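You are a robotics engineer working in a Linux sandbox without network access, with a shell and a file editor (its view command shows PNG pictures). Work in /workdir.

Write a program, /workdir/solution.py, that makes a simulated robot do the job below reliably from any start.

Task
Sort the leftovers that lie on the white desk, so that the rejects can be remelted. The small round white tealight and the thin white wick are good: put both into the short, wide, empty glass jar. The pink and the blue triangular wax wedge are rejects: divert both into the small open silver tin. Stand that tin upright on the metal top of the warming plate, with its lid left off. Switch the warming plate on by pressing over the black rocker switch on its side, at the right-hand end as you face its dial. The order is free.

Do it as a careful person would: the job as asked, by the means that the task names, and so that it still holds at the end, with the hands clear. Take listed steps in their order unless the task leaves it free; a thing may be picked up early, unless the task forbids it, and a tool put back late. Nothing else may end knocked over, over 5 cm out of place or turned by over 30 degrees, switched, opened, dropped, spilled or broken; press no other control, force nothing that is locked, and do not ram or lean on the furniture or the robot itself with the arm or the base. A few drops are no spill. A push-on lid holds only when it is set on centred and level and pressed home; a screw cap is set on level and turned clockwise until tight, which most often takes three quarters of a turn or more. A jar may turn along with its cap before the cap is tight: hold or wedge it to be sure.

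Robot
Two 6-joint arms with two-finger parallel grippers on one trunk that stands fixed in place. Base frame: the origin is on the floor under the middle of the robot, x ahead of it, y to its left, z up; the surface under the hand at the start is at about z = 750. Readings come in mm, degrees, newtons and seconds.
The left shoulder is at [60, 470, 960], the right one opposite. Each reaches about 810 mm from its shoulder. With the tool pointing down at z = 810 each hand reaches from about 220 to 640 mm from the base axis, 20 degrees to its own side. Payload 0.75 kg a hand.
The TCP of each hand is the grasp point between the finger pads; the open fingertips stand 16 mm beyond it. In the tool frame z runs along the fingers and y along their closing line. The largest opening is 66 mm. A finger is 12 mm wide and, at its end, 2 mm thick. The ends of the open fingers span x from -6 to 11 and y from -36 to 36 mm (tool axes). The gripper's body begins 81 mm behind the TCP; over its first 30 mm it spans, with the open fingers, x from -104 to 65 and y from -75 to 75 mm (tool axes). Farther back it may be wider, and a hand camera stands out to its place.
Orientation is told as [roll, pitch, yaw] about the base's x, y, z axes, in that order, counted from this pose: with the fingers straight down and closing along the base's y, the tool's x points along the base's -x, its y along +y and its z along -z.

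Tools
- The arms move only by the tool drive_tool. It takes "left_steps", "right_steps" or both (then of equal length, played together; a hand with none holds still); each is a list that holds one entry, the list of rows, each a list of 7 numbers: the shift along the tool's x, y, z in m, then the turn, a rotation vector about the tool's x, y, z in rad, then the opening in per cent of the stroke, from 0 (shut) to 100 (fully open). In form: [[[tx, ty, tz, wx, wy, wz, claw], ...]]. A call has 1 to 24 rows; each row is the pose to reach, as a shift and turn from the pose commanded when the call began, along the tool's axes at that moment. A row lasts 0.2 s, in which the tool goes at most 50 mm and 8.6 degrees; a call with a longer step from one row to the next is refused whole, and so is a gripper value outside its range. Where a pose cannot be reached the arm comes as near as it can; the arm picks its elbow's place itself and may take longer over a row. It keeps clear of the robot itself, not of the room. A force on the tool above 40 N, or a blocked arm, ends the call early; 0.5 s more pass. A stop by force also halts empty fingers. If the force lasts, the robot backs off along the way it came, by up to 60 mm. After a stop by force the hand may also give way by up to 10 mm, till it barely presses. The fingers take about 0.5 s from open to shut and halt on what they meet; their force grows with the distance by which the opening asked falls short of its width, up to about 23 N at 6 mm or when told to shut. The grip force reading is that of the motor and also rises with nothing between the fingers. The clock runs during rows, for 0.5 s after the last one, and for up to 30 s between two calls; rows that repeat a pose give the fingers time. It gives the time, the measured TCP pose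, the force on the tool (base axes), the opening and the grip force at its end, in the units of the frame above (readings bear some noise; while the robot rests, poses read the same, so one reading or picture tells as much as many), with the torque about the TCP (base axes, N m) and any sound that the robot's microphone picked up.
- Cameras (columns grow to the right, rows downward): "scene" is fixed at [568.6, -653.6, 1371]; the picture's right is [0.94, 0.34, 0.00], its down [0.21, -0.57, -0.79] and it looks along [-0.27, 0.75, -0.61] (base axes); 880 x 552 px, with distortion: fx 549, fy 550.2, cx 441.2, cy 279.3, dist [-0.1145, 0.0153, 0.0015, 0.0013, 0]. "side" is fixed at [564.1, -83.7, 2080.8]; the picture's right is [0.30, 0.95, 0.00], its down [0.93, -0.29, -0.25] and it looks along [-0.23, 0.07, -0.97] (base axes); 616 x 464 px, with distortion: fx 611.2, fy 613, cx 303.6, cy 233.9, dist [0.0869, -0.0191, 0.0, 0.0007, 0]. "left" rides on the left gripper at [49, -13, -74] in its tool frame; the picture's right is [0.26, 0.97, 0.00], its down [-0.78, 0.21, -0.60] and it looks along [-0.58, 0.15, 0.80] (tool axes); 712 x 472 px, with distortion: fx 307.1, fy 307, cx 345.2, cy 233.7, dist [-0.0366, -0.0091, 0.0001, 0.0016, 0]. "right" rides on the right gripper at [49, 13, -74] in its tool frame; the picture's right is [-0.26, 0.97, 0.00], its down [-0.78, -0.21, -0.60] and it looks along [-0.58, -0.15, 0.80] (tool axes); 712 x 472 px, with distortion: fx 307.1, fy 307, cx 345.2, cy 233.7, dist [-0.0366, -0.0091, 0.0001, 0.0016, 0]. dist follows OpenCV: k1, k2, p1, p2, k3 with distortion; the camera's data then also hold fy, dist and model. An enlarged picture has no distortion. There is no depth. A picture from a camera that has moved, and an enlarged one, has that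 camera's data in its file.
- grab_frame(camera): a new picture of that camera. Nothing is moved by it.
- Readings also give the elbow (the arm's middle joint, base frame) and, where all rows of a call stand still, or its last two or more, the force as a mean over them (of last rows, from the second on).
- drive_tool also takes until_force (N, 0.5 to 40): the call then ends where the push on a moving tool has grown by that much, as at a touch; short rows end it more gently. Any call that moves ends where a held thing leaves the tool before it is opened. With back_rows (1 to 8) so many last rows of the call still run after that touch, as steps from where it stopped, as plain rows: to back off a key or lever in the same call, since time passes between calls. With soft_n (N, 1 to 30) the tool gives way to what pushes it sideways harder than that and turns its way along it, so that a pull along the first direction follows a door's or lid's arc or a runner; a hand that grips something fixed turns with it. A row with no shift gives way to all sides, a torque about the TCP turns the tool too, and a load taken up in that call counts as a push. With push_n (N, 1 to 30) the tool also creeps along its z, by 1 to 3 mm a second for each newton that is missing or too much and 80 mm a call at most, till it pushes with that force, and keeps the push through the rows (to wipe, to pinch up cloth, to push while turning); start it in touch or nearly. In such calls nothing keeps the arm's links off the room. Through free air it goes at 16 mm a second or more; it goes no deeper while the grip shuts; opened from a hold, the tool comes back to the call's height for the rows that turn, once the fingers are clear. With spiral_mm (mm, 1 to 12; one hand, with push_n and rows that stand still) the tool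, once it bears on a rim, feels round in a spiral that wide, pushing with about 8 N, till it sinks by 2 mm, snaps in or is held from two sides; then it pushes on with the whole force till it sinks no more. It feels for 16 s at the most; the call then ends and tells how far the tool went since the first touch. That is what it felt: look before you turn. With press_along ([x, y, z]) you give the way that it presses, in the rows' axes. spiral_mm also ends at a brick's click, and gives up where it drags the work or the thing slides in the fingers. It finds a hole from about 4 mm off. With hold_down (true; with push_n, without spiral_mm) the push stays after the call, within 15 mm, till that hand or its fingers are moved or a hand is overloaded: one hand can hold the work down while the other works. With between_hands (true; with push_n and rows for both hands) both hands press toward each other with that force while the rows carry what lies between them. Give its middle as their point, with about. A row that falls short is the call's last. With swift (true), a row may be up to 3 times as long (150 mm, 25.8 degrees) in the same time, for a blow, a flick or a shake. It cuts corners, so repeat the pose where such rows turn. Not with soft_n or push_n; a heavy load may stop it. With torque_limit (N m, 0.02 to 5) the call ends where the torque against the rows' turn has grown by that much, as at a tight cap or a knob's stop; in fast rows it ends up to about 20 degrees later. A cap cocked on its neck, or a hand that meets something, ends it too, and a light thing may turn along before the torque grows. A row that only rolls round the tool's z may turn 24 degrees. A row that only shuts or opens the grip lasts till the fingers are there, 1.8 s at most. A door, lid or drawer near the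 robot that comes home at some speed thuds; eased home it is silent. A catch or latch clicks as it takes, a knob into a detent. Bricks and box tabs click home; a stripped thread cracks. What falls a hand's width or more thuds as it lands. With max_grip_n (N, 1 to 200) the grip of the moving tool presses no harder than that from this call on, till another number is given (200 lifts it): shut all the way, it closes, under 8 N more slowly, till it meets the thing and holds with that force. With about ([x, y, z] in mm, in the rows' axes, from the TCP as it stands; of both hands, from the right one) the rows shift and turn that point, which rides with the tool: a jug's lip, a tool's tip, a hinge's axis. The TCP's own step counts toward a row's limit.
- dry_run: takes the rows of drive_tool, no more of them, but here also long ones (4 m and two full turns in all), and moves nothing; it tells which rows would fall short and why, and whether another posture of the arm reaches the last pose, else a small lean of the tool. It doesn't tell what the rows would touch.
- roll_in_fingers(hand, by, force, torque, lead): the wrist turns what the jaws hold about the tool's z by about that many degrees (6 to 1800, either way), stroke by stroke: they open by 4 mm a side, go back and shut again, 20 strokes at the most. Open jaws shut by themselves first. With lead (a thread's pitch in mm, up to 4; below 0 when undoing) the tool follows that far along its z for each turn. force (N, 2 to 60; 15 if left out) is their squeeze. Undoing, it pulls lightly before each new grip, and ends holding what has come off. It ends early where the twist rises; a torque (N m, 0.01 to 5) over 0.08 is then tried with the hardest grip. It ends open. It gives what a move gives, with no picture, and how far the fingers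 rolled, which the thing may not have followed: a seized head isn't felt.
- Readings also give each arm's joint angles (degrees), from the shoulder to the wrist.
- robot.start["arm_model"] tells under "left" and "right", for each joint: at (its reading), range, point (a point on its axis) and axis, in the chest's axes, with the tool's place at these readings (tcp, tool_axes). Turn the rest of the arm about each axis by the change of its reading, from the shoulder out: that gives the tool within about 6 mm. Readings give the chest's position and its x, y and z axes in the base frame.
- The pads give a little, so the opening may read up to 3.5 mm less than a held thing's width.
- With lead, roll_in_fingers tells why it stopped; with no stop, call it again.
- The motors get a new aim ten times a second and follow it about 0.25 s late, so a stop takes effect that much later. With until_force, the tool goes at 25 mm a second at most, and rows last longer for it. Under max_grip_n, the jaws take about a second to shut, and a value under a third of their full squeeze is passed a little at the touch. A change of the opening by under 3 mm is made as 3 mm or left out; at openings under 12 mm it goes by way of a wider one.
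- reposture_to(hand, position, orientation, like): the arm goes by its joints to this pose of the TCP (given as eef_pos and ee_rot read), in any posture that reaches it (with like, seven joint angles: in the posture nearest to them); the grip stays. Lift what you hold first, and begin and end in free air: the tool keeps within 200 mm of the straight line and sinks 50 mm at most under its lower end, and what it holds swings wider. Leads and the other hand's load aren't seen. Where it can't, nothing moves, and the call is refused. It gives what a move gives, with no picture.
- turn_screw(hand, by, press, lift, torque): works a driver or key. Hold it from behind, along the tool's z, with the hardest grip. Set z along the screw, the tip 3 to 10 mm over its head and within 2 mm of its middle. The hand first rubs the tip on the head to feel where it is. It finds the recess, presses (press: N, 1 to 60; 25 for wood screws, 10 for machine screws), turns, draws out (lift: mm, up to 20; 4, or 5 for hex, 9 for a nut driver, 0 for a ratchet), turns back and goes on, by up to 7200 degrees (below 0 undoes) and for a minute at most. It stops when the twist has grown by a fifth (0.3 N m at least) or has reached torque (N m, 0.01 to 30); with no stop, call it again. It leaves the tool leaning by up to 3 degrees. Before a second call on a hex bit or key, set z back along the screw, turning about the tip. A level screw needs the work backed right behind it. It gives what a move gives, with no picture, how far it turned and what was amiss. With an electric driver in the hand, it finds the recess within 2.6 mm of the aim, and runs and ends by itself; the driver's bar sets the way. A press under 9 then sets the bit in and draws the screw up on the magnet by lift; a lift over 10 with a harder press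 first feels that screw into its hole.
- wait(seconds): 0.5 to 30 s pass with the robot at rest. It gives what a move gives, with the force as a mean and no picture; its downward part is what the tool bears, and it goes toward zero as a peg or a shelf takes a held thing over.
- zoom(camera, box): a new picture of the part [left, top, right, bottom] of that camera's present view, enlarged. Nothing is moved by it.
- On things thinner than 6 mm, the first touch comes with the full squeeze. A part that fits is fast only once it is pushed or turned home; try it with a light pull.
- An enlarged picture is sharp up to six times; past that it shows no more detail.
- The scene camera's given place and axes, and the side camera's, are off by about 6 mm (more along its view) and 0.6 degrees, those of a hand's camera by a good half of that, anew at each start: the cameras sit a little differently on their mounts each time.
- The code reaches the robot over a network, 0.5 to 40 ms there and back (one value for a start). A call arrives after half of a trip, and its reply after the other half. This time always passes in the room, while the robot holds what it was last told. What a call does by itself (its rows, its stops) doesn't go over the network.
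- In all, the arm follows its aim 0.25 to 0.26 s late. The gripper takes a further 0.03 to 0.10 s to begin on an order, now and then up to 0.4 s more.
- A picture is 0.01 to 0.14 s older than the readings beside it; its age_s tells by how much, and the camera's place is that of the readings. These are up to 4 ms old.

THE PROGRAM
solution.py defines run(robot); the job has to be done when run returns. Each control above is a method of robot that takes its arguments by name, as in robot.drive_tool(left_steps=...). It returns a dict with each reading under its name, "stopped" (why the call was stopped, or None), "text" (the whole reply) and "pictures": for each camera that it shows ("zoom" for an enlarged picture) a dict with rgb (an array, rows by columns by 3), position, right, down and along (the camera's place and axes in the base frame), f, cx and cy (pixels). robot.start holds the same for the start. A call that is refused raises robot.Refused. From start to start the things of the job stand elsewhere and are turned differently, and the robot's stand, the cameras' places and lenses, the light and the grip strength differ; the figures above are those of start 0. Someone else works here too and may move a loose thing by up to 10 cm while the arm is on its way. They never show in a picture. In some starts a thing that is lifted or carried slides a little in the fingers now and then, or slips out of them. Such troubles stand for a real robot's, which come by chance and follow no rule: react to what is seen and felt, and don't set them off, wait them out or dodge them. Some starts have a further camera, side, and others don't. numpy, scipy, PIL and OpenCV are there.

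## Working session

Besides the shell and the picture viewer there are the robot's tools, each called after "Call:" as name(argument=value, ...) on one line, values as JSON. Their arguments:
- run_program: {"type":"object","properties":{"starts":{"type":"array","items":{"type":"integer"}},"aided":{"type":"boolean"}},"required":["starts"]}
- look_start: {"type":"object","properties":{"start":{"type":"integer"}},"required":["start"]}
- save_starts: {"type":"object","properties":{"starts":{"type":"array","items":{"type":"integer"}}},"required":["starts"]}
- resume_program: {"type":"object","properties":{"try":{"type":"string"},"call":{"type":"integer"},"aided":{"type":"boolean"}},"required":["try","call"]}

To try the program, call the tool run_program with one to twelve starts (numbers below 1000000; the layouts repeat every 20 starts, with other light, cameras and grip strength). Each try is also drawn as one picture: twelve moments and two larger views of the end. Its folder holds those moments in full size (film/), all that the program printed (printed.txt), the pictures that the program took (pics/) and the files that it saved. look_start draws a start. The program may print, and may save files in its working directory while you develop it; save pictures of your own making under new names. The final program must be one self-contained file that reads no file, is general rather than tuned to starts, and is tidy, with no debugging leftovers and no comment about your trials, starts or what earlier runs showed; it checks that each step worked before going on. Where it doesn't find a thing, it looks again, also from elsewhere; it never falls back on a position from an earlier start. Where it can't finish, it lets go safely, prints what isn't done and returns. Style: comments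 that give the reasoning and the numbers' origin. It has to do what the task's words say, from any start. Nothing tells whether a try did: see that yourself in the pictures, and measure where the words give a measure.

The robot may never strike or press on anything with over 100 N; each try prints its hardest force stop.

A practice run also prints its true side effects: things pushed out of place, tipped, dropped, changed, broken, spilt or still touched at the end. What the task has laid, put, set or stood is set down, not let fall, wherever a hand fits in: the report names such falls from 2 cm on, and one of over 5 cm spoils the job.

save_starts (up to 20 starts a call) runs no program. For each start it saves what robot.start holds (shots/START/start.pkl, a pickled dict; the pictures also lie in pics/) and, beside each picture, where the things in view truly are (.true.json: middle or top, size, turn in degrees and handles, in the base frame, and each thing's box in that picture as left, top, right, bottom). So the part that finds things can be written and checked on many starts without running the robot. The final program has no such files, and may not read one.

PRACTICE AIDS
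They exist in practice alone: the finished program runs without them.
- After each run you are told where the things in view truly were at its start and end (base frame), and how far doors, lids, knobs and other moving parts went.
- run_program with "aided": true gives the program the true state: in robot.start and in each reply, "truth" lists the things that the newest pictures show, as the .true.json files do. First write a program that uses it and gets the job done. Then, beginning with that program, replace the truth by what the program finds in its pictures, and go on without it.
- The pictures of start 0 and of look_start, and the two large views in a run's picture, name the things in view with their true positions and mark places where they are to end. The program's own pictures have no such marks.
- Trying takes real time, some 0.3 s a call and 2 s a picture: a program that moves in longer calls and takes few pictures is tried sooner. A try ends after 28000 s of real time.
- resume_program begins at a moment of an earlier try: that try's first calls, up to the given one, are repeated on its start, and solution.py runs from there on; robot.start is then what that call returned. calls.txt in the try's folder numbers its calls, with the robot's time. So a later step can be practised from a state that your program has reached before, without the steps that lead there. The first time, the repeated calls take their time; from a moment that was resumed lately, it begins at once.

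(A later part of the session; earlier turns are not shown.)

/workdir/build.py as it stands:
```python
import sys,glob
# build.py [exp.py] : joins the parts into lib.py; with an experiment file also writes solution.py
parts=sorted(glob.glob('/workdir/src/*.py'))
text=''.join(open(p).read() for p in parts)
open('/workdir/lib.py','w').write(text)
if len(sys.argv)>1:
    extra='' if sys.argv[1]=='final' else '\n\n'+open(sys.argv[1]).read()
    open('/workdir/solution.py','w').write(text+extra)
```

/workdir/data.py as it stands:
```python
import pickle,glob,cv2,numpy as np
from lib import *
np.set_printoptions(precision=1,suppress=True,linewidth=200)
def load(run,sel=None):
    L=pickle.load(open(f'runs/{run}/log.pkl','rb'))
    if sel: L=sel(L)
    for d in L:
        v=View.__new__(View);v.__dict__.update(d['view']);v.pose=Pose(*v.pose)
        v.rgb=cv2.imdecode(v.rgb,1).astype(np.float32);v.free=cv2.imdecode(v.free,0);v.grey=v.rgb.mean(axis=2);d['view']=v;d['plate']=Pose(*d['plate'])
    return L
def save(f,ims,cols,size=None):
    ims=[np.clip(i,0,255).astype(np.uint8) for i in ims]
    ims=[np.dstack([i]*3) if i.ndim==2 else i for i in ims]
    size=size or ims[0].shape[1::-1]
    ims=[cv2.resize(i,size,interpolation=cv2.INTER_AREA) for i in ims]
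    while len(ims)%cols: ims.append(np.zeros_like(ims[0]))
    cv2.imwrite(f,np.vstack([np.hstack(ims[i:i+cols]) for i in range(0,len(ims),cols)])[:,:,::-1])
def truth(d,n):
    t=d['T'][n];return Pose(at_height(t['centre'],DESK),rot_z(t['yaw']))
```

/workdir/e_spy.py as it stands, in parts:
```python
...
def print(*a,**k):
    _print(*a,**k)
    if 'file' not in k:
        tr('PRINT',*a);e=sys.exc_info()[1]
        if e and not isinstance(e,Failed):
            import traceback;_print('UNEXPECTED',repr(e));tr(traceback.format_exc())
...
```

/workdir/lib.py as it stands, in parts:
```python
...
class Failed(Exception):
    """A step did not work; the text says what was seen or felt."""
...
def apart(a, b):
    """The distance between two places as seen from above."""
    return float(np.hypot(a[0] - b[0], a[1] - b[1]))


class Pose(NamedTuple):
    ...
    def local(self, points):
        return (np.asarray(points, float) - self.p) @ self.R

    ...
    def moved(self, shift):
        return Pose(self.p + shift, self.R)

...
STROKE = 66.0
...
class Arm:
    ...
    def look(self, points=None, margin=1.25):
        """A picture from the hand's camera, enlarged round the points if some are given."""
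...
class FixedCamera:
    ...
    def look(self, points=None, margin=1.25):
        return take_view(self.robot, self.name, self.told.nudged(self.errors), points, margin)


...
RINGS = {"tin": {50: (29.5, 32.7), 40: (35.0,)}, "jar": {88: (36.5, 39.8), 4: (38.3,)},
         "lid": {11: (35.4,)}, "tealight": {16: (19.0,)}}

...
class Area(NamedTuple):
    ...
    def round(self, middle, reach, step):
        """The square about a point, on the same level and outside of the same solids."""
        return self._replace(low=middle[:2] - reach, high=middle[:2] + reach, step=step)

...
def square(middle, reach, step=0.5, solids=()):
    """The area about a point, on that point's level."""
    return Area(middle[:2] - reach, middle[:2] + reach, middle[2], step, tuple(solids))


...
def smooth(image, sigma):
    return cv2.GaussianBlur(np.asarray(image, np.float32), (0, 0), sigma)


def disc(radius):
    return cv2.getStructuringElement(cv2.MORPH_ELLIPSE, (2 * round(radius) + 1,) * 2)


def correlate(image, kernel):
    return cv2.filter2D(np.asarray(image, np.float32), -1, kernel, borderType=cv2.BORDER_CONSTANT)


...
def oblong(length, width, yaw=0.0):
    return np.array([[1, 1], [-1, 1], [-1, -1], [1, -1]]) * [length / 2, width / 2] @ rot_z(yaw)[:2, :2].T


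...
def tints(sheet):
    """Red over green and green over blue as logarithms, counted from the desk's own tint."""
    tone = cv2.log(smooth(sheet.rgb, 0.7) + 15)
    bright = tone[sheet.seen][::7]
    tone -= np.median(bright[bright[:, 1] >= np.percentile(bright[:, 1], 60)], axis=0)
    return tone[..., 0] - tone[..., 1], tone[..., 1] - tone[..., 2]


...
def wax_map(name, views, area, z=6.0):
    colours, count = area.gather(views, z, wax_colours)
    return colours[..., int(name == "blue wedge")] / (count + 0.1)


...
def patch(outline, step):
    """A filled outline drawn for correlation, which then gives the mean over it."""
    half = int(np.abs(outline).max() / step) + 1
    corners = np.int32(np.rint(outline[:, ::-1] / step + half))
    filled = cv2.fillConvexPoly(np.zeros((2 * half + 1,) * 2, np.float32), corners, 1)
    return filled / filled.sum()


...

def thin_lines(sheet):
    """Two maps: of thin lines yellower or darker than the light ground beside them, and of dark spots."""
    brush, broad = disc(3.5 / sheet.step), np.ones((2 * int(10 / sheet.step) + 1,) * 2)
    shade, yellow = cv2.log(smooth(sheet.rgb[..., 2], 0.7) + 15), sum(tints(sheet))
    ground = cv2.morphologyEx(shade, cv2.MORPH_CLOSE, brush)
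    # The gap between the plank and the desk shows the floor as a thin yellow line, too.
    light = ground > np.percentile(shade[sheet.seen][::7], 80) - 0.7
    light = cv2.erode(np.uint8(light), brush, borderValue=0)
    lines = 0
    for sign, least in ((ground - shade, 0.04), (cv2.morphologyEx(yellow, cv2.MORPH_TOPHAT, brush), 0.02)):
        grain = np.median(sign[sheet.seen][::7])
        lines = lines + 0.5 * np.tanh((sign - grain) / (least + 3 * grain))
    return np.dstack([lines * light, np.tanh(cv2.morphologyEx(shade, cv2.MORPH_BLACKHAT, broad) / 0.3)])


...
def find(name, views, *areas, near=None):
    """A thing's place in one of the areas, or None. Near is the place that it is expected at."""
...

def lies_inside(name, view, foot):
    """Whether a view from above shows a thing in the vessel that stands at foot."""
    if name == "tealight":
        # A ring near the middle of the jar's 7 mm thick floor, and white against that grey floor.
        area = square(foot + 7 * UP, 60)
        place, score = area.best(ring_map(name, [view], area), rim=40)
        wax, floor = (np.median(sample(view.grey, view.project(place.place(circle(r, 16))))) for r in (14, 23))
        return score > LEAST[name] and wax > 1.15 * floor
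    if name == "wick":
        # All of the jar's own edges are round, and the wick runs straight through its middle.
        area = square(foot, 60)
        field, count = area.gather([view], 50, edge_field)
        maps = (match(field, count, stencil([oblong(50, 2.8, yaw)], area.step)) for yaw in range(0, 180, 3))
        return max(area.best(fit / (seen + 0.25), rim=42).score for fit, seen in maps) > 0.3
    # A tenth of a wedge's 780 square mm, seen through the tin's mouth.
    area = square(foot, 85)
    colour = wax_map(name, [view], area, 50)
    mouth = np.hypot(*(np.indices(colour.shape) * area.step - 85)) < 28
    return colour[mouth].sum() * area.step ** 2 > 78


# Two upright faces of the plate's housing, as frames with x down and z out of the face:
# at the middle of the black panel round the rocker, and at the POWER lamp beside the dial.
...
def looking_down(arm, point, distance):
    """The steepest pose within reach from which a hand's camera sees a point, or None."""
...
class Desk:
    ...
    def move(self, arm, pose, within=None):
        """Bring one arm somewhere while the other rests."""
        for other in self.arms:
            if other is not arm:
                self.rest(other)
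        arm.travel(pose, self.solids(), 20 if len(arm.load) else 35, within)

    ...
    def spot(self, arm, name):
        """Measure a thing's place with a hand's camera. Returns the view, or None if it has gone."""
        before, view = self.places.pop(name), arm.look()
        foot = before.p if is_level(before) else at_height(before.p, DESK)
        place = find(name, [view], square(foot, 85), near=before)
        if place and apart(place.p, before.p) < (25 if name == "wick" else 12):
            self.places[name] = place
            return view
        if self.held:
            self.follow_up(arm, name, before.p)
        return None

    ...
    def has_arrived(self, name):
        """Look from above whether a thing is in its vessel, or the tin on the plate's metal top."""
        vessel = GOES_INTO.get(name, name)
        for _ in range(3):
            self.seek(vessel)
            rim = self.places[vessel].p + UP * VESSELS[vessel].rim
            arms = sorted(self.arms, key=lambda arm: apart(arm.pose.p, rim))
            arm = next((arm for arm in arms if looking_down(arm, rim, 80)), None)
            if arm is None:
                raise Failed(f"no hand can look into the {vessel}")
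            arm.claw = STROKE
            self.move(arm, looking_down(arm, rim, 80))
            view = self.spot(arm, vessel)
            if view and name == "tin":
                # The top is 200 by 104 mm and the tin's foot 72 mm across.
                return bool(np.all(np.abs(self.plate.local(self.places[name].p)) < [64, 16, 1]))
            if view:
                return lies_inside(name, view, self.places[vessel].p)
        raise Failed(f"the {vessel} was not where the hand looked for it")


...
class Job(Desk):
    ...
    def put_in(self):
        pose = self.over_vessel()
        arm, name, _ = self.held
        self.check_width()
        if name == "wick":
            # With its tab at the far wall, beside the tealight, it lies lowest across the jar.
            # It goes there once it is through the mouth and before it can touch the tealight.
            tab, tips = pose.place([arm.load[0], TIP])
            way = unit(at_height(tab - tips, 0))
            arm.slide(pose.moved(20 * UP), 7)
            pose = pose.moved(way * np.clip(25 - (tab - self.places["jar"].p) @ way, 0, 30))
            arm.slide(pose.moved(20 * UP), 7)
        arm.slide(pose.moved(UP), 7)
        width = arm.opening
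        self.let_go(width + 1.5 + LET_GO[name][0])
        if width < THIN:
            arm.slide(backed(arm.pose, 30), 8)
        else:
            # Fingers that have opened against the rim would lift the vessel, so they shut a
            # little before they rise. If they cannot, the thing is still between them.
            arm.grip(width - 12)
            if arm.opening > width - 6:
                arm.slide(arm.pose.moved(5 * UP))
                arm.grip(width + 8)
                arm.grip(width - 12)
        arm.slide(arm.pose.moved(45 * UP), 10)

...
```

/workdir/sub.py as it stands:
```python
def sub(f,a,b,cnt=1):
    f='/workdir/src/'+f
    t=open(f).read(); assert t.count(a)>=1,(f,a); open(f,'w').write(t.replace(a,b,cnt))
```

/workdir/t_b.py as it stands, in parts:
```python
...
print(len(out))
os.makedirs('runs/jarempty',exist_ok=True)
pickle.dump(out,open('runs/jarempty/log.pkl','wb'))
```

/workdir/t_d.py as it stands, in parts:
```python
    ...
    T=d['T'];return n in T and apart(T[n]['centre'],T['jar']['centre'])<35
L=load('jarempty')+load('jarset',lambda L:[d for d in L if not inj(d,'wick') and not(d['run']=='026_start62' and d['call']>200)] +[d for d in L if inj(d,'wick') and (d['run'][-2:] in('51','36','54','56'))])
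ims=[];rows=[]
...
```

```bash
cd /workdir && cat > t_ed.py <<'E'
from sub import sub
sub('g_find.py','''def thin_lines(sheet):
    """Two maps: of thin lines yellower or darker than the light ground beside them, and of dark spots."""
    brush, broad = disc(3.5 / sheet.step), np.ones((2 * int(10 / sheet.step) + 1,) * 2)
    shade, yellow = cv2.log(smooth(sheet.rgb[..., 2], 0.7) + 15), sum(tints(sheet))
    ground = cv2.morphologyEx(shade, cv2.MORPH_CLOSE, brush)
    # The gap between the plank and the desk shows the floor as a thin yellow line, too.
    light = ground > np.percentile(shade[sheet.seen][::7], 80) - 0.7
    light = cv2.erode(np.uint8(light), brush, borderValue=0)
    lines = 0
    for sign, least in ((ground - shade, 0.04), (cv2.morphologyEx(yellow, cv2.MORPH_TOPHAT, brush), 0.02)):
        grain = np.median(sign[sheet.seen][::7])
        lines = lines + 0.5 * np.tanh((sign - grain) / (least + 3 * grain))
    return np.dstack([lines * light, np.tanh(cv2.morphologyEx(shade, cv2.MORPH_BLACKHAT, broad) / 0.3)])
''','''def ridges(image, sheet, least):
    """0 to 1: how far what is under 7 mm wide rises above its ground and the camera's grain."""
    rise = cv2.morphologyEx(image, cv2.MORPH_TOPHAT, disc(3.5 / sheet.step))
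    grain = np.median(rise[sheet.seen][::7])
    return np.tanh((rise - grain) / (least + 3 * grain))


def yellow_lines(sheet):
    return ridges(sum(tints(sheet)), sheet, 0.02)


def thin_lines(sheet):
    """Two maps: of thin lines yellower or darker than the light ground beside them, and of dark spots."""
    brush, broad = disc(3.5 / sheet.step), np.ones((2 * int(10 / sheet.step) + 1,) * 2)
    shade = cv2.log(smooth(sheet.rgb[..., 2], 0.7) + 15)
    # The gap between the plank and the desk shows the floor as a thin yellow line, too.
    light = cv2.morphologyEx(shade, cv2.MORPH_CLOSE, brush) > np.percentile(shade[sheet.seen][::7], 80) - 0.7
    light = cv2.erode(np.uint8(light), brush, borderValue=0)
    lines = (ridges(-shade, sheet, 0.04) + yellow_lines(sheet)) / 2
    return np.dstack([lines * light, np.tanh(cv2.morphologyEx(shade, cv2.MORPH_BLACKHAT, broad) / 0.3)])
''')
s=open('src/g_find.py').read()
a=s.index('def lies_inside');b=s.index('# Two upright faces')
s=s[:a]+'''def lies_inside(name, view, foot):
    """Whether a view from above shows a thing in the vessel that stands at foot."""
    area = square(foot, 85)
    distance = np.hypot(*(np.indices((340, 340)) * area.step - 85))
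    if name == "tealight":
        # The jar's floor, 7 mm up, is an even grey to within a tenth. White wax is half as bright
        # again, and so is the shiny cup of a tealight on its side. The median takes out the wick.
        sheet = view.sheet(area.low, area.high, foot[2] + 7, area.step)
        floor = cv2.medianBlur(np.uint8(sheet.rgb[..., 1]), 15)[distance < 30]
        return np.percentile(floor, 95) > 1.25 * np.percentile(floor, 5)
    if name == "wick":
        # The glass is grey or green, and the wick runs straight through its middle.
        lines = yellow_lines(view.sheet(area.low, area.high, foot[2] + 50, area.step))
        strips = ([correlate(lines, patch(oblong(50, width, yaw), area.step)) for width in (2, 14)]
                  for yaw in range(0, 180, 3))
        return max((on - round_about)[distance < 20].max() for on, round_about in strips) > 0.3
    # A tenth of a wedge's 780 square mm, seen through the tin's mouth.
    return wax_map(name, [view], area, 50)[distance < 28].sum() * area.step ** 2 > 78


'''+s[b:]
open('src/g_find.py','w').write(s)
sub('i_job.py','''        if place and apart(place.p, before.p) < (25 if name == "wick" else 12):
            self.places[name] = place
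''','''        if place and apart(place.p, before.p) < (18 if name == "wick" else 12):
            if name == "wick":
                # The fingers may hide one of its ends, so along its own line the survey holds.
                place = place.moved(place.R[:, 0] * place.local(before.p)[0])
            self.places[name] = place
''')
sub('i_job.py','''            arms = sorted(self.arms, key=lambda arm: apart(arm.pose.p, rim))
            arm = next((arm for arm in arms if looking_down(arm, rim, 80)), None)
            if arm is None:
                raise Failed(f"no hand can look into the {vessel}")
            arm.claw = STROKE
            self.move(arm, looking_down(arm, rim, 80))
''','''            looks = [(arm, pose) for arm in self.arms if (pose := looking_down(arm, rim, 80))]
            if not looks:
                raise Failed(f"no hand can look into the {vessel}")
            # The hand that looks down more steeply, or else the nearer one.
            arm, pose = min(looks, key=lambda look: (round(look[1].R[2, 2], 1), apart(look[0].pose.p, rim)))
            arm.claw = STROKE
            self.move(arm, pose)
''')
sub('i_job.py','np.clip(25 - (tab','np.clip(29 - (tab')
E
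python3 t_ed.py && python3 build.py e_spy.py && python3 --version && cat > t_c.py <<'E'
from data import *
import lib
from multiprocessing import Pool
cv2.setNumThreads(1)
L=load('jarset',lambda L:[d for d in L if not(d['run']=='026_start62' and d['call']>600)])+load('jarempty')[::3]
def inj(d,n):
    T=d['T'];return n in T and apart(T[n]['centre'],T['jar']['centre'])<35 and not d['held']
def one(i):
    d=L[i];v=d['view']
    j=find('jar',[v],square(truth(d,'jar').p,85));foot=j.p;area=square(foot,85)
    distance = np.hypot(*(np.indices((340, 340)) * area.step - 85))
    sheet = view_sheet=v.sheet(area.low, area.high, foot[2] + 7, area.step)
    floor = cv2.medianBlur(np.uint8(sheet.rgb[..., 1]), 15)[distance < 30];a=np.percentile(floor,95)/np.percentile(floor,5)
    lines = yellow_lines(v.sheet(area.low, area.high, foot[2] + 50, area.step))
    strips = ([correlate(lines, patch(oblong(50, width, yaw), area.step)) for width in (2, 14)] for yaw in range(0, 180, 3))
    b=max((on - r)[distance < 20].max() for on, r in strips)
    assert lies_inside('wick',v,foot)==(b>.3) and lies_inside('tealight',v,foot)==(a>1.25)
    return inj(d,'tealight'),inj(d,'wick'),a,b,bool(d['held'])
with Pool(2) as P: R=np.array(P.map(one,range(len(L)),1),float)
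np.set_printoptions(precision=2)
for n,k in(('tea',0),('wick',1)):
    for lab in(0,1): print(n,lab,np.sort(R[(R[:,k]==lab)&(R[:,4]==0),2+k]))
E
python3 t_c.py
```

```text
Python 3.13.15
tea 0 [1.16 1.17 1.17]
tea 1 [1.39 1.42 1.45 1.5  1.52 1.52 1.53 1.53 1.54 1.54 1.55 1.55 1.56 1.56 1.56 1.57 1.57 1.57 1.57 1.57 1.58 1.58 1.58 1.59 1.59 1.59 1.59 1.6  1.6  1.6  1.6  1.6  1.6  1.6  1.6  1.6  1.61 1.61 1.61
 1.61 1.62 1.62 1.62 1.63 1.63 1.63 1.63 1.64 1.64 1.64 1.65 1.65 1.66 1.67 1.69 1.7  1.7  1.72 1.72 1.72 1.73 1.73 1.74 1.9  1.92 1.94 1.95 1.96 1.97 2.02 2.02 2.03 2.18 2.21]
wick 0 [0.06 0.06 0.07 0.07 0.07 0.07 0.08 0.08 0.08 0.08 0.08 0.08 0.08 0.08 0.09 0.09 0.09 0.09 0.09 0.1  0.1  0.1  0.1  0.1  0.1  0.11 0.11 0.11 0.11 0.11 0.11 0.11 0.12 0.12 0.19 0.19 0.2 ]
wick 1 [0.64 0.65 0.65 0.65 0.65 0.66 0.66 0.66 0.66 0.66 0.67 0.67 0.67 0.67 0.68 0.68 0.68 0.68 0.68 0.68 0.68 0.68 0.68 0.69 0.69 0.69 0.69 0.69 0.69 0.69 0.69 0.69 0.69 0.69 0.69 0.7  0.7  0.7  0.7
 0.71]
```

```bash
cd /workdir && python3 - <<'E'
from sub import sub
sub('g_find.py','> 1.25 * np.percentile(floor, 5)','> 1.3 * np.percentile(floor, 5)')
sub('g_find.py','for on, round_about in strips) > 0.3','for on, round_about in strips) > 0.4')
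E
python3 build.py e_spy.py; rm -f runs/026_*/log.pkl runs/01[0-7]_*/log.pkl; df -h /workdir | tail -1
```

```text
/dev/vda        252G  5.9G   76G   8% /
```

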